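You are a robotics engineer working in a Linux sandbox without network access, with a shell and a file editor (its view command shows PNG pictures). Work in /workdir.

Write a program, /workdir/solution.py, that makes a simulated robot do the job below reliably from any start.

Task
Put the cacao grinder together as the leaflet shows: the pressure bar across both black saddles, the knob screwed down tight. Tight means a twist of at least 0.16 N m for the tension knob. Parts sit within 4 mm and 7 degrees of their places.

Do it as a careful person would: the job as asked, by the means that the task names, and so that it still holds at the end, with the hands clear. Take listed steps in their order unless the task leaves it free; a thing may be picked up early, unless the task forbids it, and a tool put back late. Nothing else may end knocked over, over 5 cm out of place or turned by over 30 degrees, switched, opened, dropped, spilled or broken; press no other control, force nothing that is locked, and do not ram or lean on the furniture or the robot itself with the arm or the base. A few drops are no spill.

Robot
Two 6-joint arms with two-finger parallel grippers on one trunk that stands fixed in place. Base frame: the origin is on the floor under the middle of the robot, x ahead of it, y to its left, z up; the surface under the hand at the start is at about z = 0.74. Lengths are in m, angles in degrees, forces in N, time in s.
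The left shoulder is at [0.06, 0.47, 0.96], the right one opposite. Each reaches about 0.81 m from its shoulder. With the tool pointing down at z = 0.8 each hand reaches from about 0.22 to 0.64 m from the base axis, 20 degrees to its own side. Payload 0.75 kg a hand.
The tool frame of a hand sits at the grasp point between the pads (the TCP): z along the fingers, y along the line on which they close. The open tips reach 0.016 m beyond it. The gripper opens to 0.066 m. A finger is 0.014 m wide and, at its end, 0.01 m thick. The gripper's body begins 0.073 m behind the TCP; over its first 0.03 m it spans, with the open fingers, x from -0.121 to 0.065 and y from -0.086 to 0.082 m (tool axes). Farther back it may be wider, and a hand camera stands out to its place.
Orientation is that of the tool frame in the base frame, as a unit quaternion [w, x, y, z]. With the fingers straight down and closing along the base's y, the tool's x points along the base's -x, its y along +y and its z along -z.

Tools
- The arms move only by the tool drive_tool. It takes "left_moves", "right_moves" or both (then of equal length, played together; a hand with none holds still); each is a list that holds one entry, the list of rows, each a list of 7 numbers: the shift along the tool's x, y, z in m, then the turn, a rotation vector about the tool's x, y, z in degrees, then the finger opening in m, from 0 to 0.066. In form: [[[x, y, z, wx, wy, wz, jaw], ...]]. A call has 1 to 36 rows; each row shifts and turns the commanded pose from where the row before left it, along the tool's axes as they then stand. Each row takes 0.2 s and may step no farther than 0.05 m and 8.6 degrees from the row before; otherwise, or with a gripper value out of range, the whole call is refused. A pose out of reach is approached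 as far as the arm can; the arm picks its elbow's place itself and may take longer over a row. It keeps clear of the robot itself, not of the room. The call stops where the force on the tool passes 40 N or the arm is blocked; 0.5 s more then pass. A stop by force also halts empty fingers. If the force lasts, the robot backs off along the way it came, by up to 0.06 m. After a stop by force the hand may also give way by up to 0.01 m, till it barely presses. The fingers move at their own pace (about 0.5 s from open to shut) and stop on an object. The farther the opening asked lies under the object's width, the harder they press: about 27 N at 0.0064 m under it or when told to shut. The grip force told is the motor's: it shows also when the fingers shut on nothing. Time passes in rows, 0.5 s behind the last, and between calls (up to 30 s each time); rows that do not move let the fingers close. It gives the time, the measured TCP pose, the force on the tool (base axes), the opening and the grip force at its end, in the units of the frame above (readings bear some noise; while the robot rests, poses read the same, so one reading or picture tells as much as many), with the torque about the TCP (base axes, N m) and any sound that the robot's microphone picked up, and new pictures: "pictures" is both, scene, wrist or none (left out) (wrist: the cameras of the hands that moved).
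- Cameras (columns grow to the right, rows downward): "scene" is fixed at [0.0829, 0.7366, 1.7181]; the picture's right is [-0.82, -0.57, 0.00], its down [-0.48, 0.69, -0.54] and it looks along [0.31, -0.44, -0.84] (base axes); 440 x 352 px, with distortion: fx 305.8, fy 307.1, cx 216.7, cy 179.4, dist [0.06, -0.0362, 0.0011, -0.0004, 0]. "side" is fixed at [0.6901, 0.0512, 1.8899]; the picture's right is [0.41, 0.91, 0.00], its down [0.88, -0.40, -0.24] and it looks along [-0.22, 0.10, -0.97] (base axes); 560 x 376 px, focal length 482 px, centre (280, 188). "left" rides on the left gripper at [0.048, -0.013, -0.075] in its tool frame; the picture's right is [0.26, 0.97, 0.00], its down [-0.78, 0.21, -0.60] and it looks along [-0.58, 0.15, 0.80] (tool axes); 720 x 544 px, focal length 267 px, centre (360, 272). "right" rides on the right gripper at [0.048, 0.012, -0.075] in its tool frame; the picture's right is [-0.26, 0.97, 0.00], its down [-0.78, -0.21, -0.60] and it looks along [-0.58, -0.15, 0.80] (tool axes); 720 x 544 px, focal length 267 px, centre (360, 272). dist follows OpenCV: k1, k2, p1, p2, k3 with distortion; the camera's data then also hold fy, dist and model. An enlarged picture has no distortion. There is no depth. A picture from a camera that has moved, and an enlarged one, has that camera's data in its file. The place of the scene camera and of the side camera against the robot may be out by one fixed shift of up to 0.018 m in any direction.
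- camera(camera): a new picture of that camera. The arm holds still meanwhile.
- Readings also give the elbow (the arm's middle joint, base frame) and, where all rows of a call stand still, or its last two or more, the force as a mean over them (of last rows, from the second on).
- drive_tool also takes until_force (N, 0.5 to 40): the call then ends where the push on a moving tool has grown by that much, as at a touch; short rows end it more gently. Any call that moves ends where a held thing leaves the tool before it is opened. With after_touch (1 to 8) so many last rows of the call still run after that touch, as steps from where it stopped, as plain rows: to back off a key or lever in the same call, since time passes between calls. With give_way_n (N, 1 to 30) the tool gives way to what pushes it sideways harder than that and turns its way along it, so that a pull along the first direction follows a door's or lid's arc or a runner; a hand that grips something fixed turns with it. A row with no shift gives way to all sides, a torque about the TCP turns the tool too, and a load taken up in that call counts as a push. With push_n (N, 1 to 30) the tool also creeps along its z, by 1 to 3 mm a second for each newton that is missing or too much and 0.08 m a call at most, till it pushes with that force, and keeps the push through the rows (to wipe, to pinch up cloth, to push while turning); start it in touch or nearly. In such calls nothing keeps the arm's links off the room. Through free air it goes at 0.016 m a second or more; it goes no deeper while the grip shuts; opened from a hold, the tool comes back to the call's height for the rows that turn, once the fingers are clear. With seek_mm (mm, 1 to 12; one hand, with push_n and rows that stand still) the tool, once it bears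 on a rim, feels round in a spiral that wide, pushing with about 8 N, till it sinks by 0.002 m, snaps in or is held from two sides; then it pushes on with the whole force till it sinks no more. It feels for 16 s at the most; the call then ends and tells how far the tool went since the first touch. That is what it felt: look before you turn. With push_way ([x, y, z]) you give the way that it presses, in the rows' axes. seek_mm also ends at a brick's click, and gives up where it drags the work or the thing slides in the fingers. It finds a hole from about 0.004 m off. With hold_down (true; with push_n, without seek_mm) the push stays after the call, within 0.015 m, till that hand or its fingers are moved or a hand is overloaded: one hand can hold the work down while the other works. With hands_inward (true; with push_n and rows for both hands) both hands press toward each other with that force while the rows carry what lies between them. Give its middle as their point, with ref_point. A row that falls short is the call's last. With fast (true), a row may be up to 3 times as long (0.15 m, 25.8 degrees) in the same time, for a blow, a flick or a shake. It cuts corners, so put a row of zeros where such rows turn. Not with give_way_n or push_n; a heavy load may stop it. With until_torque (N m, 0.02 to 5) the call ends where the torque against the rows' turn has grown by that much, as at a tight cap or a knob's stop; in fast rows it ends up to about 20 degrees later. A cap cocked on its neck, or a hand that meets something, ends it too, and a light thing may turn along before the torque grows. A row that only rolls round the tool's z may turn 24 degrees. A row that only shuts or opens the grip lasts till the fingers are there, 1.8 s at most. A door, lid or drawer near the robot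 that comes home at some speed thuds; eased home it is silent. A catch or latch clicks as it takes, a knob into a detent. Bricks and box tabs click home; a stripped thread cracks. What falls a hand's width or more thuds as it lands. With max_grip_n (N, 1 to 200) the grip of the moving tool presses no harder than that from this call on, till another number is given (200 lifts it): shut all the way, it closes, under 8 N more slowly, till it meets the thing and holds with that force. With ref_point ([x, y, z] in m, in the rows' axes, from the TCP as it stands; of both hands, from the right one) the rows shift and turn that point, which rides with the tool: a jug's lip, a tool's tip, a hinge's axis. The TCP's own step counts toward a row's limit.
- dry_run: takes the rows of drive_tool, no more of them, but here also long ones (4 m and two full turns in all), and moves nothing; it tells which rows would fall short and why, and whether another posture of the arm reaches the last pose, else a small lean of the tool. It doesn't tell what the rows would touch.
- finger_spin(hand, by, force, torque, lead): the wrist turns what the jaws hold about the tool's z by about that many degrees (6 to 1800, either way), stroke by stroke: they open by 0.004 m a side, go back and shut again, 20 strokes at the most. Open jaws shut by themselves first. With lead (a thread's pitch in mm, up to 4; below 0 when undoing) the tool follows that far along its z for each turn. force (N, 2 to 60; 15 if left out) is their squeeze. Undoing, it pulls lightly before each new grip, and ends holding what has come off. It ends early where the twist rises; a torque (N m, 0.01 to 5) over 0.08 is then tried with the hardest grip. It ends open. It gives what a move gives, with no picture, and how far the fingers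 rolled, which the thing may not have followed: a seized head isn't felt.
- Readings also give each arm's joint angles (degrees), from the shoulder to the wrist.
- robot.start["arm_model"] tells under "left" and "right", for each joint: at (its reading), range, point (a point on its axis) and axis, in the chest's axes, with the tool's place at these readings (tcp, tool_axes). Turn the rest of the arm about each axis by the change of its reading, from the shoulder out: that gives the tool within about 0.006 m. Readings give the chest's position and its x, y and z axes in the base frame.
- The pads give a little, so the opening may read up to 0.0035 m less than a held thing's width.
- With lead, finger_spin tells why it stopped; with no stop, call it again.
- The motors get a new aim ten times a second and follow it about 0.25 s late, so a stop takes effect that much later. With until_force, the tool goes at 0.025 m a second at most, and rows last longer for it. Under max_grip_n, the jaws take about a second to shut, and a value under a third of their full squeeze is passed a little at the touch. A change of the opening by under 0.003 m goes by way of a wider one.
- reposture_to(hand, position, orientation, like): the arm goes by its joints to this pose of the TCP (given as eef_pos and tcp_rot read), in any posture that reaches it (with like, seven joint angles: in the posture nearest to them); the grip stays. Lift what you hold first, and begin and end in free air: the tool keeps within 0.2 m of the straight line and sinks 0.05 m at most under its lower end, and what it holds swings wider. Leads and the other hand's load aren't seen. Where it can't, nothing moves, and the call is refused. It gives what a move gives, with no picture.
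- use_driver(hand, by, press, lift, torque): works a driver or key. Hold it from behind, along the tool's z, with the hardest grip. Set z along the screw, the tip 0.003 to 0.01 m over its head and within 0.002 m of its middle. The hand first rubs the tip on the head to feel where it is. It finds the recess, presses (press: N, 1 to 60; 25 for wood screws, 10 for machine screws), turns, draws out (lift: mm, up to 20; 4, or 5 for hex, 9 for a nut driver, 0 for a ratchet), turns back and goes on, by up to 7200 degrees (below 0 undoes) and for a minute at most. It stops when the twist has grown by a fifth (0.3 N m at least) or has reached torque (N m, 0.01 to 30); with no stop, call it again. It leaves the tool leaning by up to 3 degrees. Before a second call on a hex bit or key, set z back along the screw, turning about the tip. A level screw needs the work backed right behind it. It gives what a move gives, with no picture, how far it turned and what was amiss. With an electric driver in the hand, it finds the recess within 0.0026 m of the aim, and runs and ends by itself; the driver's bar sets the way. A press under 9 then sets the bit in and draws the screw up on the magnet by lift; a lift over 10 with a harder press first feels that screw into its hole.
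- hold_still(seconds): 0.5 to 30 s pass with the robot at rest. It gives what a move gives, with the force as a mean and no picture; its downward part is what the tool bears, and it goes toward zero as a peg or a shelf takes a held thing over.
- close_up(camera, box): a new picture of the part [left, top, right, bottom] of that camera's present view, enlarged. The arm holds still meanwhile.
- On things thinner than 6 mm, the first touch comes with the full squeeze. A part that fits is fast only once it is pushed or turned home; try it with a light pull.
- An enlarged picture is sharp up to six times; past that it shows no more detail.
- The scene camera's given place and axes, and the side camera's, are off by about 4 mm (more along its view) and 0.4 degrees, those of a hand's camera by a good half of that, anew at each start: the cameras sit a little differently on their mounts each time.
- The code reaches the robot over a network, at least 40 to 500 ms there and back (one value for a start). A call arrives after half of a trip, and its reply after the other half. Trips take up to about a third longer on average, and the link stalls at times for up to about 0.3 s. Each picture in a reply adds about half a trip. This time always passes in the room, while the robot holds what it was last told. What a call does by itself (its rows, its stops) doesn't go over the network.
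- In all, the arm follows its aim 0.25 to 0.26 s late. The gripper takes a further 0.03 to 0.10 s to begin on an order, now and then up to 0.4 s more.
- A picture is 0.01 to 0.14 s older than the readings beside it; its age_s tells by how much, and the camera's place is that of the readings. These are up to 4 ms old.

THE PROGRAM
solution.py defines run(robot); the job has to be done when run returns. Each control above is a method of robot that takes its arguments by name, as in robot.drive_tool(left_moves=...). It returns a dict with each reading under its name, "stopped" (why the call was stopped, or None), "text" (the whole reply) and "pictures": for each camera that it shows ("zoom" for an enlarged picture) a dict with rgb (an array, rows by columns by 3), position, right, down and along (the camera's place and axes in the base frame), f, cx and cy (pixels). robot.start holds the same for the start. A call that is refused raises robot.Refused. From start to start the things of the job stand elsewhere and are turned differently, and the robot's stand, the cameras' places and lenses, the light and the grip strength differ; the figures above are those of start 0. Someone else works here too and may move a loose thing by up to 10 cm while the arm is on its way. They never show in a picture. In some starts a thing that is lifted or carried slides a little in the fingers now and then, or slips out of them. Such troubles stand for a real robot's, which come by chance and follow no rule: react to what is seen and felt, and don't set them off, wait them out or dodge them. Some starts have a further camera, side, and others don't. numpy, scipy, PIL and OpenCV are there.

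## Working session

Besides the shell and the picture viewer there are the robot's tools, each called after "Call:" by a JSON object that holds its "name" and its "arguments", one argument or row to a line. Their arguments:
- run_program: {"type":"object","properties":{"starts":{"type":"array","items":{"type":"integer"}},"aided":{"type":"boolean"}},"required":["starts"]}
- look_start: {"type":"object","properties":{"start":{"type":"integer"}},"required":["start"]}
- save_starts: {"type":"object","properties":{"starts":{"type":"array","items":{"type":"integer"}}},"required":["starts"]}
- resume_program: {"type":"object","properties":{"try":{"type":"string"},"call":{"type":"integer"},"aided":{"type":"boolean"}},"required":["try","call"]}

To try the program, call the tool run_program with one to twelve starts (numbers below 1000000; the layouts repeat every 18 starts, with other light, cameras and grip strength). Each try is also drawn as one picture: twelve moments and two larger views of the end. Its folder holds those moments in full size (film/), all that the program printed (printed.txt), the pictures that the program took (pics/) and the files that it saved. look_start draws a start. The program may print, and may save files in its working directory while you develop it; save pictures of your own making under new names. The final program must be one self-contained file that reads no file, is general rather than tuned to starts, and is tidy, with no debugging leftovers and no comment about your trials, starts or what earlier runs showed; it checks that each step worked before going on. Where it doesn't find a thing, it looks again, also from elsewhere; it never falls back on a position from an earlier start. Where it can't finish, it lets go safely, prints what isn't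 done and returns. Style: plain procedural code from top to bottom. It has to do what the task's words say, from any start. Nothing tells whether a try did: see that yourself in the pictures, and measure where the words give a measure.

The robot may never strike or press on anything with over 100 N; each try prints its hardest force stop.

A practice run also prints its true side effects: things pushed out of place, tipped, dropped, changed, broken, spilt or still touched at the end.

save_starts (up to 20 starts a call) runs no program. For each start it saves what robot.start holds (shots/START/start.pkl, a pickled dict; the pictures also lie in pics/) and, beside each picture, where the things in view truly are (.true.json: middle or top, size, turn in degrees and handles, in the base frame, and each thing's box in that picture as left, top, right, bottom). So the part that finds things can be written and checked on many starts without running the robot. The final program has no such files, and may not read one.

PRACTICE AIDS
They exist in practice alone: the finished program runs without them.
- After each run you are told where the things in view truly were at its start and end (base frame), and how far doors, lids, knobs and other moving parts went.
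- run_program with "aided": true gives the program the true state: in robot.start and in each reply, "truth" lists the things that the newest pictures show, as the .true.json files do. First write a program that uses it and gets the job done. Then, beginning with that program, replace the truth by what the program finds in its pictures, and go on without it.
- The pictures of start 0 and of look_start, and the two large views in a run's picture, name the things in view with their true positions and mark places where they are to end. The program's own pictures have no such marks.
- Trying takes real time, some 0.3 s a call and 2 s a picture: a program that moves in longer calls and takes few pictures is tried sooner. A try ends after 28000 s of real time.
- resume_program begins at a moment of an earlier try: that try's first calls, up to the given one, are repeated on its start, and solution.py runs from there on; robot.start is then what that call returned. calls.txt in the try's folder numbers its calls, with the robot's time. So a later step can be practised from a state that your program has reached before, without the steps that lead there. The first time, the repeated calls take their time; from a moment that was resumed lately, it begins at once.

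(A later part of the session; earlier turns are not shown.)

```bash
cd /workdir; cat src/p3_fit.py; cat dev/harness.py; cat dev/common.py; cat dev/brief.sh
```

```text
# ---------------------------------------------------------------- fitting shapes to pictures
# A view holds a picture and its camera's pose. A scene is a list of (shape, pose).

def make_view(picture, pose=None):
    if pose is None:
        pose = frame(np.stack([picture["right"], picture["down"], picture["along"]], 1), picture["position"])
        pose[:3, :3] = Rotation.from_matrix(pose[:3, :3]).as_matrix()
    return {"rgb": picture["rgb"], "pose": pose, "f": picture["f"], "blurred": {},
            "centre": np.array([picture["cx"], picture["cy"]]) - 0.5}


def project(view, points):
    local = carry(inv(view["pose"]), points)
    return local[..., :2] / np.maximum(local[..., 2:], 1e-3) * view["f"] + view["centre"]


def pixel_rays(view, pixels):
    flat = (np.asarray(pixels, float) - view["centre"]) / view["f"]
    return np.concatenate([flat, np.ones(flat.shape[:-1] + (1,))], -1) @ view["pose"][:3, :3].T


def in_picture(view, pixels, margin=3):
    height, width = view["rgb"].shape[:2]
    return ((pixels >= margin) & (pixels < [width - margin, height - margin])).all(-1)


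def blurred(view, sigma):
    """The logarithm of the picture, so that an edge counts the same in light and shade."""
    if sigma not in view["blurred"]:
        view["blurred"][sigma] = cv2.GaussianBlur(np.log(view["rgb"].astype(np.float32) + 14), (0, 0), sigma)
    return view["blurred"][sigma]


def sample(image, pixels):
    pixels = pixels.astype(np.float32)
    return cv2.remap(image, pixels[..., 0], pixels[..., 1], cv2.INTER_LINEAR, borderMode=cv2.BORDER_REPLICATE)


def in_the_way(scene, eye, points):
    """The placed shapes that come near enough to the lines of sight to hide some of the points."""
    if not len(scene) or not len(points):
        return []
    target = (points.min(0) + points.max(0)) / 2 - eye
    middles = np.array([T[:3, :3] @ shape["middle"] + T[:3, 3] for shape, T in scene]) - eye
    along = np.clip(middles @ target / (target @ target), 0, 1)
    room = norm(middles - along[:, None] * target, axis=1) - norm(np.ptp(points, axis=0)) / 2
    return [(shape, T) for (shape, T), free in zip(scene, room) if free < shape["reach"]]


def seen_edges(view, scene, blockers=(), most=400):
    """The scene's edge samples that the view shows: points, tangents, outward ways, and which are outlines."""
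    eye, rows = view["pose"][:3, 3], []
    for shape, T in scene:
        edges = shape["edges"]
        sight = unit(carry(inv(T), eye) - edges[:, :3])
        front1, front2 = (sight * edges[:, 6:9]).sum(1) > 0, (sight * edges[:, 9:12]).sum(1) > 0
        keep = (front1 != front2) | (front1 & front2 & (edges[:, 13] == 0))
        keep &= in_picture(view, project(view, carry(T, edges[:, :3])), 5)
        edges, sight, outline = edges[keep], sight[keep], (front1 != front2)[keep]
        n1, n2, bevel = edges[:, 6:9], edges[:, 9:12], edges[:, 12:13]
        across = np.cross(edges[:, 3:6], sight)
        weight = norm(across, axis=1) * edges[:, 14]
        across = unit(across) * np.sign((across * (n1 + n2)).sum(1))[:, None]
        outward = np.where(outline[:, None], across, unit(n1 + n2))
        points = edges[:, :3] + bevel * (outward - (n1 + n2) / (1 + (n1 * n2).sum(1))[:, None])
        rows.append(np.column_stack([carry(T, points), edges[:, 3:6] @ T[:3, :3].T, outward @ T[:3, :3].T, outline,
                                     weight / norm(carry(T, points) - eye, axis=1) * shape.get("weight", 1),
                                     carry(T, edges[:, :3] + 0.3 * MM * unit(n1 + n2))]))
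    rows = np.vstack(rows)
    for limit, things in ((3 * most, list(scene) + list(blockers)), (most, ())):
        if len(rows) > limit:
            total = np.cumsum(rows[:, 10])
            rows = rows[np.unique(np.searchsorted(total, (np.arange(limit) + 0.5) / limit * total[-1]))]
            rows[:, 10] = 1
        for shape, T in in_the_way(things, eye, rows[:, 11:]):
            rows = rows[first_hit(shape, T, eye, rows[:, 11:] - eye) > 1]
    return rows[:, :3], rows[:, 3:6], rows[:, 6:9], rows[:, 9] > 0


def image_normals(view, points, tangents):
    pixels = project(view, points)
    along = unit(project(view, points + 1e-4 * tangents) - pixels)
    return pixels, np.stack([-along[:, 1], along[:, 0]], 1)


def find_edges(view, pixels, normals, reach):
    """The three clearest edges within reach pixels of each point along its normal: offsets and strengths.

    An edge counts only if one of its sides is smooth, which rules out the speckles of stone."""
    stride = 1 if reach < 12 else 2 if reach < 30 else 4
    image = blurred(view, 0.8 * stride)
    steps = np.arange(-int(reach / stride) - 9, int(reach / stride) + 10) * stride
    line = pixels[:, None] + steps[:, None] * normals[:, None]
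    along = np.stack([normals[:, 1], -normals[:, 0]], 1)[:, None] * (1.5 + stride)
    strips = np.stack([sample(image, line + k * along) for k in (-1, 0, 1)])
    slopes = strips[:, :, 2:] - strips[:, :, :-2]
    mean = slopes.mean(0)
    strength = np.sqrt((mean ** 2).mean(2)) - 0.7 * np.sqrt(((slopes - mean) ** 2).mean((0, 3)))
    unrest = cv2.blur(np.sqrt((slopes ** 2).mean((0, 3))), (5, 1))
    left, mid, right = strength[:, 7:-9], strength[:, 8:-8], strength[:, 9:-7]
    peak = np.maximum(mid - 0.9 * np.minimum(unrest[:, 2:-14], unrest[:, 14:-2]), 0)
    peak *= (mid >= left) & (mid > right) & in_picture(view, line[:, 9:-9], 1)
    offsets = steps[9:-9] + stride * np.clip(0.5 * (left - right) / np.minimum(left - 2 * mid + right, -1e-9), -1, 1)
    best = np.argsort(-peak, 1)[:, :3]
    peak = np.take_along_axis(peak, best, 1)
    return np.take_along_axis(offsets, best, 1), peak ** 2 / (peak ** 2 + 0.055 ** 2)


def nudge(step, pivot):
    """The motion for a small step (shift, then rotation vector in radians) about the pivot."""
    R = rot(*np.degrees(step[3:]))
    return frame(R, pivot + step[:3] - R @ pivot)


def spread(shifts, turns, axes=np.eye(3)):
    """The information matrix of a pose that is known to so many mm and degrees along the given axes."""
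    info = np.zeros((6, 6))
    info[:3, :3] = axes @ np.diag(np.broadcast_to(np.array(shifts) * MM, 3) ** -2.0) @ axes.T
    info[3:, 3:] = axes @ np.diag(np.broadcast_to(np.radians(turns), 3) ** -2.0) @ axes.T
    return info


def edge_slopes(view, points, normals, pivot):
    """How each point moves along its image normal with a small step of the scene about the pivot."""
    R, eye = view["pose"][:3, :3], view["pose"][:3, 3]
    local = (points - eye) @ R
    pull = np.column_stack([normals, -(normals * local[:, :2]).sum(1) / local[:, 2]]) * (view["f"] / local[:, 2:]) @ R.T
    return np.hstack([pull, np.cross(points - pivot, pull)])


def fit(views, scene, prior, reach, blockers=(), start=None, pivot=None, most=400):
    """Moves the scene as one body until its edges lie on the pictures' edges.

    reach is how far off (m) an edge may be at first. Gives the motion, the share of edges found and the
    information matrix of the result about the pivot."""
    motion = np.eye(4) if start is None else start
    pivot = carry(scene[0][1], scene[0][0]["middle"]) if pivot is None else pivot
    pixel = min(norm(pivot - view["pose"][:3, 3]) / view["f"] for view in views)
    reach, share, info = max(reach / pixel, 4.0), 0.0, prior
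    while True:
        found = []
        for view in views:
            placed = [(shape, motion @ T) for shape, T in scene]
            points, tangents, _, _ = seen_edges(view, placed, list(blockers) + view.get("blockers", []), most)
            if len(points) >= 8:
                pixels, normals = image_normals(view, points, tangents)
                offsets, strengths = find_edges(view, pixels, normals, reach)
                targets = (pixels * normals).sum(1)[:, None] + offsets
                found.append((view, carry(inv(motion), points), normals, targets, strengths))
        if not found:
            return motion, 0.0, prior
        for width in np.maximum(reach * np.array([0.5, 0.4, 0.3, 0.22, 0.16]), 0.9):
            centre = carry(motion, pivot)
            info = prior.copy()
            pull = -prior @ np.r_[centre - pivot, np.radians(rotvec(motion))]
            support = []
            for view, points, normals, targets, strengths in found:
                points = carry(motion, points)
                miss = targets - (project(view, points) * normals).sum(1)[:, None]
                weights = strengths * np.exp(-0.5 * (miss / width) ** 2)
                weights *= 0.12 / width ** 2 / (weights.sum(1, keepdims=True) + 0.3)
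                slopes = edge_slopes(view, points, normals, centre)
                info += slopes.T @ (slopes * weights.sum(1, keepdims=True))
                pull += slopes.T @ (weights * miss).sum(1)
                support.append((strengths * np.exp(-0.5 * (miss / max(1.3, 0.25 * MM / pixel)) ** 2)).max(1))
            motion = nudge(np.linalg.solve(info, pull), centre) @ motion
            share = np.concatenate(support).mean()
        if reach <= 4:
            return motion, share, info
        reach = max(reach * 0.42, 4.0)


def edge_maps(view, scale):
    """For eight directions, how clearly the shrunken picture has an edge across that direction."""
    if ("maps", scale) not in view["blurred"]:
        small = cv2.resize(blurred(view, 0.8), None, fx=1 / scale, fy=1 / scale, interpolation=cv2.INTER_AREA)
        gx, gy = cv2.Sobel(small, -1, 1, 0) / 4, cv2.Sobel(small, -1, 0, 1) / 4
        xx, xy, yy = (cv2.GaussianBlur(product.mean(2), (0, 0), 0.8) for product in (gx * gx, gx * gy, gy * gy))
        total, angles = xx + yy, np.arange(8) * np.pi / 4
        maps = [((xx - yy) * np.cos(a) + 2 * xy * np.sin(a)) / (total + 0.08 ** 2) for a in angles]
        maps = np.maximum(np.array(maps, np.float32), 0) ** 2
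        view["blurred"]["maps", scale] = np.pad(maps, ((0, 0), (60, 62), (60, 62)), constant_values=0.1)
    return view["blurred"]["maps", scale]


def slide_search(view, scene, reach, blockers=(), count=1):
    """Slides the scene's edges over the picture by up to reach (m). Gives the best (score, motion) pairs."""
    points, tangents, _, _ = seen_edges(view, scene, list(blockers) + view.get("blockers", []), 250)
    if len(points) < 8:
        return []
    pixels, normals = image_normals(view, points, tangents)
    middle = points.mean(0)
    depth = carry(inv(view["pose"]), middle)[2]
    scale = int(np.clip(np.ptp(pixels, axis=0).max() / 70, 1, 6))
    span = int(min(reach / depth * view["f"] / scale + 1, 60))
    maps = edge_maps(view, scale)[:, 60 - span:, 60 - span:]
    cells = np.round((pixels + 0.5) / scale - 0.5).astype(int)
    ways = np.round(np.arctan2(normals[:, 1], normals[:, 0]) / (np.pi / 8)).astype(int) % 8
    score = np.zeros((2 * span + 1, 2 * span + 1), np.float32)
    for way, (x, y) in zip(ways.tolist(), cells.tolist()):
        score += maps[way, y:y + 2 * span + 1, x:x + 2 * span + 1]
    score /= len(cells)
    ys, xs = np.nonzero(score >= cv2.dilate(score, np.ones((5, 5))))
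    results = []
    for i in np.argsort(-score[ys, xs])[:count]:
        slide = np.array([xs[i] - span, ys[i] - span, 0]) * scale * depth / view["f"]
        results.append((score[ys[i], xs[i]], frame(p=view["pose"][:3, :3] @ slide)))
    return results
"""Dev harness: logging, checkpoints. exec'd into solution's globals after src."""
import pickle,os,time,sys
np.set_printoptions(precision=2,suppress=True,linewidth=200)
LOG=open('log.txt','w'); CALLS=[0]; NOW=[0.0]; PIC=[0]; LAST={}
def log(*a): print(f'[{CALLS[0]} {NOW[0]:.0f}]',*a,file=LOG,flush=True)
class Proxy:
    def __init__(s,r): s._r=r; s.start=r.start; s.Refused=r.Refused
    def __getattr__(s,n):
        f=getattr(s._r,n)
        def g(**k):
            CALLS[0]+=1; r=f(**k); NOW[0]=r.get('t',NOW[0])
            if r.get('truth'): LAST['truth']=r['truth']
            if r.get('stopped'): log('STOPPED',n,r['stopped'])
            t=r.get('text','')
            for line in t.split('\n'):
                if 'sound' in line or 'heard' in line or 'microphone' in line: log('SOUND',line)
            return r
        return g
def d6(T,p=None):
    p=np.zeros(3) if p is None else p
    return f'{((carry(T,p)-p)*1000).round(1)} {rotvec(T).round(1)}'
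def overlay(tag,views,scenes,blockers=()):
    for v in views:
        im=v['rgb'].copy()
        for scene,col in scenes:
            P,_,_,_=seen_edges(v,scene,list(blockers)+v.get('blockers',[]),500)
            for u in project(v,P): cv2.circle(im,(int(u[0]*16),int(u[1]*16)),12,col,-1,cv2.LINE_AA,4)
        os.makedirs('ov',exist_ok=True); PIC[0]+=1; cv2.imwrite(f'ov/{CALLS[0]:03d}_{PIC[0]}_{tag}.jpg',im[...,::-1],[1,88])
def wrap(name):
    def deco(f):
        real=globals()[name]; globals()[name]=lambda *a,**k:f(real,*a,**k)
    return deco
def strip(t): return {k:v for k,v in t.items() if k not in('top',) and (k!='shape' or t['name']=='leaflet')}
def dump_case(tag,views,things,**more):
    os.makedirs('cases',exist_ok=True)
    V=[{'jpg':cv2.imencode('.png',v['rgb'])[1],**{k:v[k] for k in('pose','f','centre','tool','opening','q','torque')},'hand':v['arm']['hand']} for v in views]
    pickle.dump((V,[strip(t) for t in things],more),open(f'cases/{CALLS[0]:03d}_{tag}.pkl','wb'))
@wrap('refit')
def _(real,thing,views,things,prior,reach):
    pose,share=real(thing,views,things,prior,reach)
    log('  refit',thing['name'],d6(pose@inv(thing['pose']),middle(thing)),round(share,2)); return pose,share
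@wrap('fit_lying')
def _(real,*a):
    r=real(*a); LAST['share']=r[0]; return r
@wrap('check_lying')
def _(real,thing,views,things):
    dump_case('lying_'+thing['name'],views,things,index=[t is thing for t in things].index(True))
    T=thing['pose']; r=real(thing,views,things)
    if r is not None: log('  lying',thing['name'],d6(r@inv(T),middle(thing)),'vs flat',d6(r@inv(thing['pose']),middle(thing)),round(LAST['share'],2))
    overlay('lying_'+thing['name'],views,[([(thing['shape'],T if r is None else r)],(255,0,255))],placed(all_but(things,thing))); return r
@wrap('check_hold')
def _(real,arm,views,things):
    h=arm['hold']; dump_case('hold_'+arm['held']['name'],views,things,hold=h,index=[t is arm['held'] for t in things].index(True))
    r=real(arm,views,things); log('  hold change (tool axes)',d6(arm['hold']@inv(h),PAD),r)
    overlay('hold_'+arm['held']['name'],views,[(placed([arm['held']]),(255,0,255))]); return r
@wrap('check_carrier')
def _(real,carrier,views,things):
    T=carrier['pose']; dump_case('carrier',views,things); r=real(carrier,views,things); log('  carrier',carrier['name'],d6(carrier['pose']@inv(T),T[:3,3]+0.15*UP*(carrier['name']=='base')),r)
    overlay('carrier',views,[(placed([carrier]+[t for t in things if t.get('seated') and t is not carrier]),(0,255,255))],placed(all_but(things))); return r
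@wrap('settle')
def _(real,arm,T,point,*a,**k):
    e=lambda:((carry(tool_pose(arm),point)-carry(T,point))*1000).round(1)
    e0,c=e(),CALLS[0]; r=real(arm,T,point,*a,**k); log('  settle',e0,'->',e(),rotvec(tool_pose(arm)@inv(T)).round(1),CALLS[0]-c); return r
< truncated lines 274-285 >
...ls()['send']=spy; real(arm); globals()['send']=s; log('  jaw 0 ',W)
@wrap('order')
def _(real,arm,aim):
    T=tool_pose(arm); real(arm,aim); d=(tool_pose(arm)-T)[:3,3]*1000
    if norm(d)>1: log('  order moved',d.round(1))
@wrap('travel')
def _(real,arm,things,T):
    r=real(arm,things,T); log('  travel',arm['hand'],r,d6(tool_pose(arm)@inv(T),T[:3,3]),'q',arm['q'].round()); return r
@wrap('lower')
def _(real,arm,target,point,*a):
    r=real(arm,target,point,*a); log('  lower',(-offset(arm,above(arm,target,0),point)*[1e3,1e3,1e3,1,1,1]).round(1),'F',arm['reply'][arm['hand']+'_wrist_force']); LAST['lower']=target,point; return r
@wrap('feel_in')
def _(real,arm):
    r=real(arm); target,point=LAST['lower']; log('  felt',(-offset(arm,above(arm,target,0),point)*[1e3,1e3,1e3,1,1,1]).round(1),'w',round(arm['opening']*1000,1)); return r
def checkpoint(arms,things,**more):
    os.makedirs('cp',exist_ok=True)
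    A=[{k:v for k,v in a.items() if k not in('robot','reply','held')} for a in arms]
    pickle.dump((A,[strip(t) for t in things],more,CALLS[0]),open(f'cp/{CALLS[0]}.pkl','wb')); log('CHECKPOINT',CALLS[0],more)
def restore(robot,path):
    A,things,more,CALLS[0]=pickle.load(open(path,'rb'))
    for t in things: t.setdefault('shape',SHAPES.get(t['name']))
    for a in A: a.update(robot=robot,held=None)
    return A,things,more
def preloaded(robot):
    s=int(os.getcwd().split('start')[-1]); E,P=pickle.load(open(f'/workdir/dev/cal/{s}.pkl','rb')); X=pickle.load(open(f'/workdir/dev/cal/pre{s}.pkl','rb'))
    arms=[make_arm(robot,h) for h in('left','right')]
    for a in arms: a.update(X[0][a['hand']]); sync(a,ready_joints(a))
    things=X[1]
    for t in things: t.setdefault('shape',SHAPES.get(t['name']))
    return arms,things
def tilt(T): return round(np.degrees(np.arccos(min(1,-T[2,2]))))*(1 if T[2,0]>0 else -1)

def true_near(thing):
    L=[t for t in LAST.get('truth',[]) if t['name'].split()[-1]==thing['name']]
    return min(([round(c*1000) for c in t['centre']]+[t.get('tilt'),t.get('yaw')] for t in L),key=lambda c:norm(np.array(c[:3])/1000-middle(thing)),default=None)
@wrap('carry_out')
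def _(real,p,arms,things):
    x=p['thing']; log('PLAN',x['name'],p['arm']['hand'],round(p['cost'],1),'final' if p['final'] else 'relay','tilt',tilt(p['from']@p['grip']),tilt(p['to']@p['grip']),'w',round(p['width']*1000),'from',(middle(x)*1000).round(),'to',(carry(p['to'],x['shape']['middle'])*1000).round(),'cpu',round(time.process_time()))
    r=real(p,arms,things); log('DONE' if r is None else 'TROUBLE',x['name'],r or '','seated' if x.get('seated') else '',true_near(x) or ''); return r
@wrap('pick_up')
def _(real,p,things):
    r=real(p,things); log(' pick',r); return r
@wrap('bring_over')
def _(real,p,things):
    r=real(p,things); log(' over',r); return r
@wrap('lay_down')
def _(real,*a):
    log('LAY DOWN'); return real(*a)
@wrap('is_seated')
def _(real,arms,things,x,goal,views):
    r=real(arms,things,x,goal,views); v=LAST['view']; log(' is_seated',r); dump_case('seated_'+x['name'],[v],things,index=[t is x for t in things].index(True)); overlay('seated_'+x['name'],[v],[(placed([x]),(255,0,255))],placed(all_but(things,x))); return r
@wrap('enlarged')
def _(real,*a):
    T=tool_pose(a[0]); LAST['view']=real(*a); d=(tool_pose(a[0])-T)[:3,3]*1000
    if norm(d)>0.6: log('  crept',d.round(1))
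    return LAST['view']
@wrap('look_at')
def _(real,arms,things,point,radius,earlier=()):
    r=real(arms,things,point,radius,earlier); log('  look_at',(point*1000).round(),round(radius*1000),len(r))
    if r: dump_case('look',r,things,point=point,radius=radius,tone=[(a['grey'],a['vivid']) for a in arms])
    return r
@wrap('inspect')
def _(real,arms,things,spot,names):
    n=len(things); real(arms,things,spot,names); log('INSPECT',(spot*1000).round(),names,'->',[(t['name'],(middle(t)*1000).round(),round(t['share'],2)) for t in things[n:]])
@wrap('find_parts')
def _(real,wide,views,things):
    n=len(things); real(wide,views,things); log('FOUND',[f"{t['name'][:4]} {(middle(t)[:2]*1000).round().astype(int)} {t.get('share',0):.2f}" for t in things[n:]],'missing',missing(things))
@wrap('find_big_again')
def _(real,arms,things,thing):
    T=thing['pose']; r=real(arms,things,thing); log('BIG AGAIN',thing['name'],r,d6(thing['pose']@inv(T),T[:3,3])); return r
@wrap('pull_base')
def _(real,arms,things,tool,way):
    log('PULL',way*1000,tilt(tool)); f=globals()['follow']
    def spy(arm,path,pace=1,*a,**k):
        r=f(arm,path,pace,*a,**k)
        if pace==0.1: log('  pulled',r,d6(tool_pose(arm)@inv(tool),tool[:3,3]),arm['reply']['left_wrist_force'])
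        return r
    globals()['follow']=spy; real(arms,things,tool,way); globals()['follow']=f
@wrap('survey')
def _(real,arms,*a):
    w,s=real(arms,*a); os.makedirs('cases',exist_ok=True)
    pickle.dump(([{'jpg':cv2.imencode('.jpg',v['rgb'],[1,97])[1],**{k:v[k] for k in('f','centre','opening','q','torque')},'hand':v['arm']['hand']} for v in w+s],{a['hand']:a['eye'] for a in arms}),open(f'cases/{CALLS[0]:03d}_survey.pkl','wb')); log('SURVEY'); return w,s


@wrap('stroke')
def _(real,arm,shaft,tool,start,end,*a,**k):
    r=real(arm,shaft,tool,start,end,*a,**k); log('  stroke',round(start),round(end),r,'T',arm['reply'][arm['hand']+'_torque'],'F',arm['reply'][arm['hand']+'_wrist_force'],'q6',round(arm['q'][5]),'at',(carry(inv(shaft)@tool_pose(arm),[0,0,0.008])*1000).round(1),'tilt',tilt(tool)); return r
@wrap('turn_knob')
def _(real,arm,shaft,tool,span,idle):
    log(' knob truly',true_near({'name':'knob','shape':SHAPES['knob'],'pose':tool})); r=real(arm,shaft,tool,span,idle); log(' tight',r,idle); return r
@wrap('screw_down')
def _(real,p,things):
    r=real(p,things); log('SCREW',r,d6(inv(named(things,'base')[0]['pose'])@p['thing']['pose'])); return r

@wrap('board_end')
def _(real,*a):
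    r=real(*a); log('board end',round(r*1000)); return r
@wrap('map_big_things')
def _(real,arms,*a):
    things,S=real(arms,*a); log('BIG',[(t['name'],(t['pose'][:2,3]*1000).round(),sum(s['thing'] is t and s['miss']<8 for s in S),sum(s['thing'] is t for s in S)) for t in things]); return things,S
def traced(name):
    @wrap(name)
    def _(real,*a):
        try: return real(*a)
        except Exception:
            import traceback; log('EXCEPTION',traceback.format_exc()); raise
for _n in('first_look','make_way','assemble'): traced(_n)
@wrap('fit_part')
def _(real,arms,things,name):
    checkpoint(arms,things,step=len(STEPS)-len(open_steps(things))); r=real(arms,things,name)
    if not r: log('GAVE UP',name)
    return r
@wrap('make_way')
def _(real,arms,things):
    checkpoint(arms,things,step=-1); return real(arms,things)

MOVES=open('moves.pkl','wb')
@wrap('send')
def _(real,arm,aims,pace=1.0,rest=0,**k):
    before=arm['q']; r=real(arm,aims,pace,rest,**k)
    if len(aims) and r:
        import inspect as I; pickle.dump(dict(call=CALLS[0],hand=arm['hand'],before=before,q=arm['q'],aim=arm['aim'],prev=aims[-2] if len(aims)>1 else None,way=arm['way'],load=arm['load'],pace=pace,torque=gravity_torque(arm,arm['q']),bare=gravity_torque({**arm,'load':0.0},arm['q']),lead=lead(arm,arm['q'],arm['way']),stack=[f.function for f in I.stack(0)[1:9] if f.function not in('_','<lambda>')]),MOVES); MOVES.flush()
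    return r
import sys,glob,pickle,json,time,os
os.environ.setdefault('OPENBLAS_NUM_THREADS','1')
sys.path.insert(0,'/workdir/dev')
from mont import montage
def _load(g,upto='q'):
    for f in sorted(glob.glob('/workdir/src/p*.py')):
        if os.path.basename(f)<upto: exec(compile(open(f).read(),f,'exec'),g)
_load(globals())
np.set_printoptions(precision=3,suppress=True,linewidth=200)
def draw(view,scene,blockers=(),im=None,col=(255,0,255),most=1500,r=1):
    im=view['rgb'].copy() if im is None else im
    P,t,o,ol=seen_edges(view,scene,list(blockers)+view.get('blockers',[]),most)
    for u,k in zip(project(view,P),ol): cv2.circle(im,(int(u[0]*16),int(u[1]*16)),int(r*12),col if k else (0,255,255),-1,cv2.LINE_AA,4)
    return im
def survey(s):
    f=sorted(glob.glob(f'/workdir/runs/*_start{s}/survey.pkl'))[0]
    V,E,T=pickle.load(open(f,'rb'))
    arms={h:{'hand':h,'side':1 if h=='left' else -1,'errors':USUAL_ERRORS.copy(),'eye':E[h],'load':0.0} for h in E}
    views=[]
    for i,(h,q,o,p) in enumerate(V):
        sv=lambda p:solve(arms[h]['side'],make_view(p)['pose']@inv(E[h]))
        arms[h]['q']=q+sv(p)-sv(V[i-i%3][3]); arms[h]['opening']=o; views.append(hand_view(arms[h],p))
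    for a in arms.values():
        own=[v for v in views[::3] if v['arm'] is a]; find_fingers(a,own)
        for v in views: place_view(v)
        balance_colours(a,own)
    return arms,views
sys.path.insert(0,'/workdir')
def truth(s):
    T={}
    for f in glob.glob(f'/workdir/shots/{s%18}/pics/*.true.json'):
        for t in json.load(open(f))['things']: T[(t['name'],tuple(t['centre']))]=t
    return sorted(T.values(),key=lambda t:t['name'])
def big_truth(s):
    T={t['name'].split()[-1]:t for t in truth(s)}
    return [{'name':n,'shape':SHAPES[n],'pose':frame(rot(z=T[n]['yaw']),(*T[n]['centre'][:2],0.754))} for n in('base','drum','cradle')]

def calibrated(s):
    arms,views=survey(s); E,P=pickle.load(open(f'/workdir/dev/cal/{s}.pkl','rb')); things=big_truth(s)+[make_thing('board',None)]
    for h in arms: arms[h]['errors']=E[h]
    for t,T in zip(things,P): t['pose']=T
    for v in views: place_view(v)
    return arms,views,things

def small_truth(s,things):
    T0=big_truth(s); A=np.array([t['pose'][:2,3] for t in T0]); B=np.array([t['pose'][:2,3] for t in things[:3]])
    a,b=A-A.mean(0),B-B.mean(0); th=np.degrees(np.arctan2((a[:,0]*b[:,1]-a[:,1]*b[:,0]).sum(),(a*b).sum())); R=rot(z=th)
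    M=frame(R,np.r_[B.mean(0),0]-R@np.r_[A.mean(0),0])
    return [(t['name'].split()[-1],carry(M,t['centre']),t) for t in truth(s) if t['name'].split()[-1] in('ring','seat','spring','knob','runner','saddle','scraper','bar','holder','rest')]

def layout(s):
    E,P=pickle.load(open(f'/workdir/dev/cal/{s}.pkl','rb'))
    arms=[{'hand':h,'side':1 if h=='left' else -1,'errors':E[h],'load':0.0} for h in('left','right')]
    things=[{'name':n,'pose':T,'shape':sh or SHAPES[n]} for n,T,sh in pickle.load(open(f'/workdir/dev/cal/things{s}.pkl','rb'))]
    TR=small_truth(s,things); b=named(things,'board')[0]
    things=[x for x in things if x['name'] not in('spring','runner') or min(norm(middle(x)-c) for n,c,t in TR if n==x['name'])<0.012]
    for n,c,t in TR:
        if min([norm(middle(x)-c) for x in named(things,n)],default=9)>0.015:
            R=rot(z=t['yaw'])@(rot(y=90) if n=='runner' else np.eye(3)); things.append(make_thing(n,frame(R,c-R@SHAPES[n]['middle'])))
    for x in things:
        if x['name'] in GRIPS and x['name'] not in('drum','cradle'):
            sh=x['shape']; R=x['pose'][:3,:3]; N=ConvexHull(sh['corners']).equations[:,:3]@R.T; n=N[N[:,2].argmin()]
            if n[2]<-0.99: R=swing(n,-UP)@R
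            low=carry(x['pose'],sh['corners']); sf=surface_at(b,low[low[:,2].argmin()])
            if abs(low[:,2].min()-sf)<0.005: x['pose']=resting(sh,R,middle(x),sf)
            if x['name']=='bar': x['pose']=resting(sh,swing(R[:,2],UP*np.sign(R[2,2]))@R,middle(x),surface_at(b,middle(x)))
            low=carry(x['pose'],sh['corners']); x['pose']=shift(z=max(0,(surface_at(b,low)-low[:,2]).max()))@x['pose']
    return arms,things

def case(path):
    V,things,more=pickle.load(open(glob.glob('/workdir/runs/'+path+'*')[0],'rb'))
    for t in things: t.setdefault('shape',SHAPES.get(t['name']))
    views=[{**v,'rgb':cv2.imdecode(v['jpg'],1),'blurred':{},'blockers':[(fingers(round(v['opening']/MM),1.0),v['tool'])]} for v in V]
    return views,things,more
def d6(T,p=None):
    p=np.zeros(3) if p is None else p
    return f'{((carry(T,p)-p)*1000).round(1)} {rotvec(T).round(1)}'
def rectify(view,T,z,xs,ys,px=0.1):
    X,Y=np.meshgrid(np.arange(*xs,px),np.arange(*ys,px)); P=carry(T,np.dstack([X,Y,0*X+z])*MM); u=project(view,P).astype(np.float32)
    im=cv2.remap(view['rgb'],u[...,0],u[...,1],cv2.INTER_CUBIC)
    for x in range(int(xs[0]),int(xs[1])): cv2.line(im,(int((x-xs[0])/px),0),(int((x-xs[0])/px),14 if x%5==0 else 6),(255,0,0) if x else (0,0,255),1)
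    for y in range(int(ys[0]),int(ys[1])): cv2.line(im,(0,int((y-ys[0])/px)),(14 if y%5==0 else 6,int((y-ys[0])/px)),(255,0,0) if y else (0,0,255),1)
    return im
def topview(things,title='',px=2.2):
    im=np.full((int(560/px),int(1200/px),3),150,np.uint8); P=lambda c:np.int32(np.stack([(0.82-c[:,1])*1000/px,(0.8-c[:,0])*1000/px],1))
    col={'board':(120,170,120),'base':(240,240,240),'drum':(70,70,70),'cradle':(160,90,40),'scraper':(40,40,220),'seat':(0,200,240),'holder':(90,150,200),'rest':(90,150,200),'ring':(255,255,255),'bar':(210,210,210),'leaflet':(200,230,230),'runner':(110,90,110),'spring':(255,0,255)}
    for t in sorted(things,key=lambda t:(t['name']!='board',middle(t)[2])):
        for so in t['shape']['solids']: cv2.fillConvexPoly(im,cv2.convexHull(P(carry(t['pose'],so['corners']))),col.get(t['name'],(20,20,20)))
    for k in(1,-1): cv2.circle(im,tuple(P(np.array([[0.06,0.47*k]]))[0].tolist()),int(600/px),(0,0,0),1)
    cv2.putText(im,str(title),(5,20),0,.7,(0,255,255),2); return im

def looks(run,*calls):
    V=[]
    for c in calls:
        v,things,more=case(f'{run}/cases/{c:03d}_look')
        for x in v: g,vi=more['tone'][x['hand']=='right']; x['arm']={'grey':g,'vivid':vi,'hand':x['hand']}
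        V.append(v)
    return V,things,more

def surveyed(run,k=0):
    V,E=pickle.load(open(sorted(glob.glob(f'/workdir/runs/{run}*/cases/*_survey.pkl'))[k],'rb'))
    arms={h:{'hand':h,'side':1 if h=='left' else -1,'errors':USUAL_ERRORS.copy(),'eye':E[h],'load':0.0} for h in E}
    views=[place_view({**v,'rgb':cv2.imdecode(v['jpg'],1),'blurred':{},'arm':arms[v['hand']]}) for v in V]; n=len(V)//3
    wide,sharp=views[:n],views[n:]; arms=list(arms.values())
    cp=sorted(glob.glob(f'/workdir/runs/{run}*/cp/*.pkl'),key=lambda f:int(os.path.basename(f)[:-4]))
    A,things,_,_=pickle.load(open(cp[0],'rb'))
    for a,b in zip(arms,A): a.update(b)
    for t in things: t.setdefault('shape',SHAPES.get(t['name']))
    for v in views: place_view(v)
    return arms,wide,sharp,things

def cp(run,call=None):
    fs=sorted(glob.glob(f'/workdir/runs/{run}/cp/*.pkl'),key=lambda f:int(os.path.basename(f)[:-4]))
    A,things,more,_=pickle.load(open(fs[0] if call is None else f'/workdir/runs/{run}/cp/{call}.pkl','rb'))
    for t in things: t.setdefault('shape',SHAPES.get(t['name']))
    return A,things
#!/bin/bash
# usage: brief.sh RUN ; only the noteworthy lines
for d in $(ls -d /workdir/runs/$1*); do echo "== $d done=$(grep -c 'DONE.*seated' $d/log.txt) relays=$(grep -c 'PLAN.*relay' $d/log.txt) felt=$(grep -c felt $d/log.txt)"; grep -v "torque grew" $d/log.txt | grep -E -A0 "TROUBLE|GAVE|EXCEPTION|Error|STOPPED|SOUND|END|SCREW|LAY DOWN|BIG AGAIN|PULL|INSPECT|missing \['|DONE [a-z]+  +(\[|$)" | grep -v "^--" | cut -c1-${2:-150}; done
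```

```bash
cd /workdir; for r in 038_start19 038_start28; do echo == $r; awk '/PLAN knob/{f=1} f' runs/$r/log.txt | head -45 | cut -c1-200; done
```

```text
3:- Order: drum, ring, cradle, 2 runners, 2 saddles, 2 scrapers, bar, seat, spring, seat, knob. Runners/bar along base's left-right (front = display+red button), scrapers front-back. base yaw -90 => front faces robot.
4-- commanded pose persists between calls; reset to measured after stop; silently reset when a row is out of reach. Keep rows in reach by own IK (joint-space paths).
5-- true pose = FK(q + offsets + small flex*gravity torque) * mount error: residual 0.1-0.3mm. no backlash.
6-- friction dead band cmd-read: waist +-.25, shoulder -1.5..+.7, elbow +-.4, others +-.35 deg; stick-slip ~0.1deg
--
== 038_start19
[805 1424] PLAN knob left 1.0 final tilt 15 15 w 37 from [320. 224. 766.] to [446. 158. 976.] cpu 384
[808 1438]   order moved [-1.3  1.5 -1.7]
[808 1438]   travel left True [ 1.   0.7 -0.2] [ 0.3 -0.2  0.4] q [  48.    8.  129.  -15.   34. -150.]
[810 1438]   crept [-2.2  0.3 -0.9]
[810 1438]   lying knob [ 0.6  0.3 -0. ] [0.  0.  0.2] vs flat [-0.2 -0.  -0. ] [ 0. -0.  0.] 0.76
[811 1440]    vert z 798.7 [-0.5  0.6  0.4] F [1.7, -1.6, 5.6] w 45.9 lag [ 0.   0.2  0.   0.4 -0.1 -0.4]
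[811 1440]   settle [-0.5  0.6  0.4] -> [-0.5  0.6  0.4] [-0.2 -0.2  0.2] 0
[812 1442]    vert z 784.2 [-0.5 -0.7 -0.6] F [1.8, -2.9, 4.2] w 45.9 lag [ 0.  -0.   0.3 -0.5 -0.2  0.6]
[813 1443]   settle [-0.5 -0.7  0.9] -> [0.3 0.1 0.1] [ 0.1  0.  -0.1] 1
[815 1446]   jaw 0  [(35.8, 5.5), (35.0, 20.6)]
[816 1449]    vert z 843.1 [ 0.3 -0.2  0.4] F [0.1, 0.9, -8.9] w 35.0 lag [ 0.  -2.  -0.9  0.3  0.5  0. ]
[816 1449]  pick None
[819 1463]   order moved [-0.6  0.9 -2. ]
[819 1463]   travel left True [ 0.1 -0.7 -2.2] [ 0.1  0.3 -0.1] q [ 39.  17.  79.  -0.  72. 167.]
[821 1463]   crept [-2.   0.7 -0.7]
[821 1463]   refit knob [ 0.  -0.6 -1.8] [ 3.6  2.5 -0.7] 0.63
[821 1463]   hold change (tool axes) [0.1 0.5 2. ] [ 0.4 -4.3  0.8] True
[822 1463]   carrier base [ 0.1 -0.3 -0.3] [ 0. -0.  0.] True
[822 1463]  over None
[823 1467]    vert z 1002.9 [-0.8  0.  -4.2] F [8.7, -7.0, 3.0] w 35.0 lag [ 0.  -1.4 -0.3 -0.1  0.2 -0.1]
[824 1468]    vert z 997.9 [-0.3  0.  -0.7] F [7.9, -5.0, 2.7] w 35.0 lag [ 0.1 -1.2 -0.2 -0.1  0.1  0. ]
[824 1468]   settle [-0.4 -0.  -0.7] -> [-0.4 -0.  -0.7] [-0.1  0.1 -0. ] 0
[825 1470]    vert z 992.9 [ 0.5 -0.2  0.5] F [-1.4, 0.3, 1.5] w 35.0 lag [ 0.1 -0.4  0.1  0.  -0.2  0.2]
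[825 1470]   lower [ 0.5 -0.2  0.5 -0.   0.  -0. ] F [-1.4, 0.3, 1.5]
[826 1471]    vert z 985.9 [ 1.3 -0.9  3.5] F [3.0, -1.9, 9.3] w 35.0 lag [ 0.  -0.   0.1  0.1  0.2  0. ]
[827 1475]   stroke 0 -102 True T [-0.19, -0.13, 0.04] F [-18.1, 12.2, -4.7] q6 62 at [ -0.    3.2 227.2] tilt 19
[828 1476]   jaw 46.0 46.1 0.0
[829 1478]    vert z 1009.4 [-0.1 -0.1  3.1] F [-18.9, 12.3, -7.0] w 46.1 lag [-0.  -0.7  0.   0.3 -0.4  0.1]
[830 1479]   jaw 66.0 66.3 0.1
[832 1485]   order moved [ 0.1  0.5 -1.9]
[832 1485]   travel left True [-0.9  0.2 10.1] [-0.7 -0.7  0. ] q [ 39.  29.  57.  -3.  96. 169.]
[834 1485]   crept [-2.3  0.6 -0.9]
[834 1485]   refit knob [ 2.2 -2.3 -1.1] [-0.3  2.  -7.7] 0.34
[834 1485] SCREW not there [  0.    0.  207.5] [  -0.     0.  -156.2]
[836 1492]   order moved [-0.1  0.2 -1. ]
[836 1492]   travel left True [-0.8 -1.2 -1.3] [-0.4  0.   0.1] q [ 44.   5. 103.  -7.  60.  72.]
[838 1492]   look_at [447. 158. 754.] 120 2
[840 1497]   travel left True [ 0.8 -0.  -1.3] [-0.2  0.2  0.1] q [ -0. -22. 105.   0.  97.  -0.]
[842 1502]   travel right True [-0.  -1.2  8.5] [ 0.3 -0.4  0.1] q [ 57.  38.  58.  -1.  54. -65.]
[843 1502]   crept [-0.4  0.1 -0.5]
[844 1502]   look_at [447. 158. 754.] 120 2
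[844 1502] FOUND [] missing ['knob']
[846 1512]   travel right True [ 1.8  0.8 -1.1] [0.  0.  0.3] q [  0. -22. 104.   0.  97.  -0.]
[848 1518]   travel left True [-1.  -0.2 -0.1] [ 0.1  0.2 -0.1] q [ 30.   8. 130. -20.  54. -52.]
[850 1518]   crept [-1.4 -1.1 -0.6]
== 038_start28
[686 1370] PLAN knob right 6.5 final tilt -52 -52 w 37 from [ 491. -234.  766.] to [459. 139. 975.] cpu 407
[688 1376]   travel left True [2.4 0.3 0.1] [-0.1  0.3 -0.1] q [ -0. -21. 104.   0.  98.  -0.]
[690 1381]   travel right True [2.7 0.7 6.4] [ 0.6 -0.6 -0.1] q [ 46.  30. 107. -75.  51. 122.]
[691 1381]   crept [-0.9  0.  -0.1]
[691 1381]   lying knob [-1.   1.5 -0.4] [ 0.  -0.  -0.4] vs flat [ 0.   0.  -0.4] [0. 0. 0.] 0.57
[692 1384]    vert z 797.8 [-0.5 -0.6  0.6] F [-6.7, -6.3, 4.9] w 45.7 lag [ 0.1  0.1 -0.8 -0.7  0.1  0.5]
[692 1384]   settle [-0.5 -0.6  0.6] -> [-0.5 -0.6  0.6] [ 0.1  0.2 -0.1] 0
[693 1385]    vert z 783.3 [ 0.7 -0.5 -0.5] F [-7.5, -6.5, 4.7] w 45.7 lag [ 0.1 -0.2 -0.6 -0.4 -0.1  0.5]
[694 1386]   settle [ 0.7 -0.5  1. ] -> [0.3 0.1 0. ] [ 0.1  0.1 -0. ] 1
[696 1390]   jaw 0  [(35.8, 8.5), (34.9, 32.4)]
[697 1392]    vert z 842.6 [0.4 0.5 0.2] F [4.0, 3.1, -7.9] w 34.9 lag [ 0.  -2.6 -0.1 -0.3  0.3  0.3]
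[697 1392]  pick None
[699 1402]   order moved [-0.1  0.3  1. ]
[699 1402]   travel right True [-0.1 -1.8  2.3] [-0.2 -0.  -0.1] q [ 54.  51.  34.  13.  47. -19.]
[700 1402]   refit knob [ 1.1  2.5 -0.5] [-0.9  1.  -0. ] 0.61
[700 1402]   refit knob [ 1.1  2.5 -0.5] [-0.9  1.  -0. ] 0.61
[700 1402]   refit knob [-0.1  0.3 -0.7] [ 8.2 -3.8 -1.5] 0.53
[700 1402]   refit knob [ 1.2  3.2 -0.5] [-9.7  3.3 -0.3] 0.52
[700 1402]   refit knob [-0.1  0.3 -3.2] [ 4.4 -2.5 -0.4] 0.3
[700 1402]   refit knob [-0.1  0.1 -2.4] [-2.2 -0.5 -0.8] 0.2
[700 1402]   refit knob [-1.  -1.3 -1.1] [-7.4  3.9 -0.1] 0.22
[700 1402]   refit knob [0.4 1.1 0.4] [-3.   1.8 -0.5] 0.17
[700 1402]   hold change (tool axes) [-1.3 -0.   2.6] [-0.3  1.2  0.5] True
[702 1402]   crept [-0.2  0.   1.3]
[702 1402]   carrier base [-0.5 -0.1  0.4] [ 0.  -0.1  0. ] True
[702 1402]  over None
[703 1407]    vert z 1001.6 [ 1.2  0.7 -5.4] F [13.1, 16.2, 2.9] w 34.9 lag [ 0.  -2.1 -0.4  0.2  0.1 -0.1]
[704 1409]    vert z 996.6 [ 0.7  0.4 -3.1] F [6.6, 9.1, 0.9] w 34.9 lag [ 0.  -1.9 -0.5  0.1  0.1 -0. ]
[706 1411]   settle [ 0.7  0.4 -3.1] -> [-0.  -0.2 -1.9] [-0.2  0.3 -0.1] 2
[707 1413]    vert z 991.6 [0.5 0.2 2.8] F [4.1, 4.7, 0.3] w 34.9 lag [ 0.1 -1.6 -0.2  0.2 -0.1  0.1]
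[707 1413]   lower [ 0.5  0.2  2.8  0.2 -0.2  0. ] F [4.1, 4.7, 0.3]
[708 1416]    vert z 984.6 [0.3 0.1 8.1] F [-0.5, -2.0, 12.7] w 34.9 lag [ 0.1 -0.   0.5  0.4 -0.9 -0.6]
[709 1417]   stroke 0 -18 True T [0.14, 0.16, 0.13] F [-11.0, -20.0, 0.6] q6 19 at [  3.   -1.7 233.2] tilt -53
[710 1419]   jaw 46.0 46.1 0.2
[711 1420]    vert z 1004.3 [-0.5  0.1 -4.5] F [-5.7, -10.6, -5.1] w 46.1 lag [-0.  -1.8 -1.3  0.1  0.2 -0.2]
[712 1422]   jaw 66.0 66.2 0.1
[712 1422]   travel right False [ -6.8  -7.3 -11.4] [  1.7 -58.3  83.1] q [ 59.  49.  40. -17.  42.  18.]
[712 1422] SCREW no way [  0.    0.  207.5] [-0.   0.  47.7]
[712 1422] TROUBLE knob no way seated [455, 136, 974, 0, -26.0]
[714 1429]   travel right True [ 3.5 -0.3 -0.7] [-0.1  0.2 -0.1] q [  0. -21. 104.  -0.  97.   0.]
[714 1429] END cpu 413 rss 537
```

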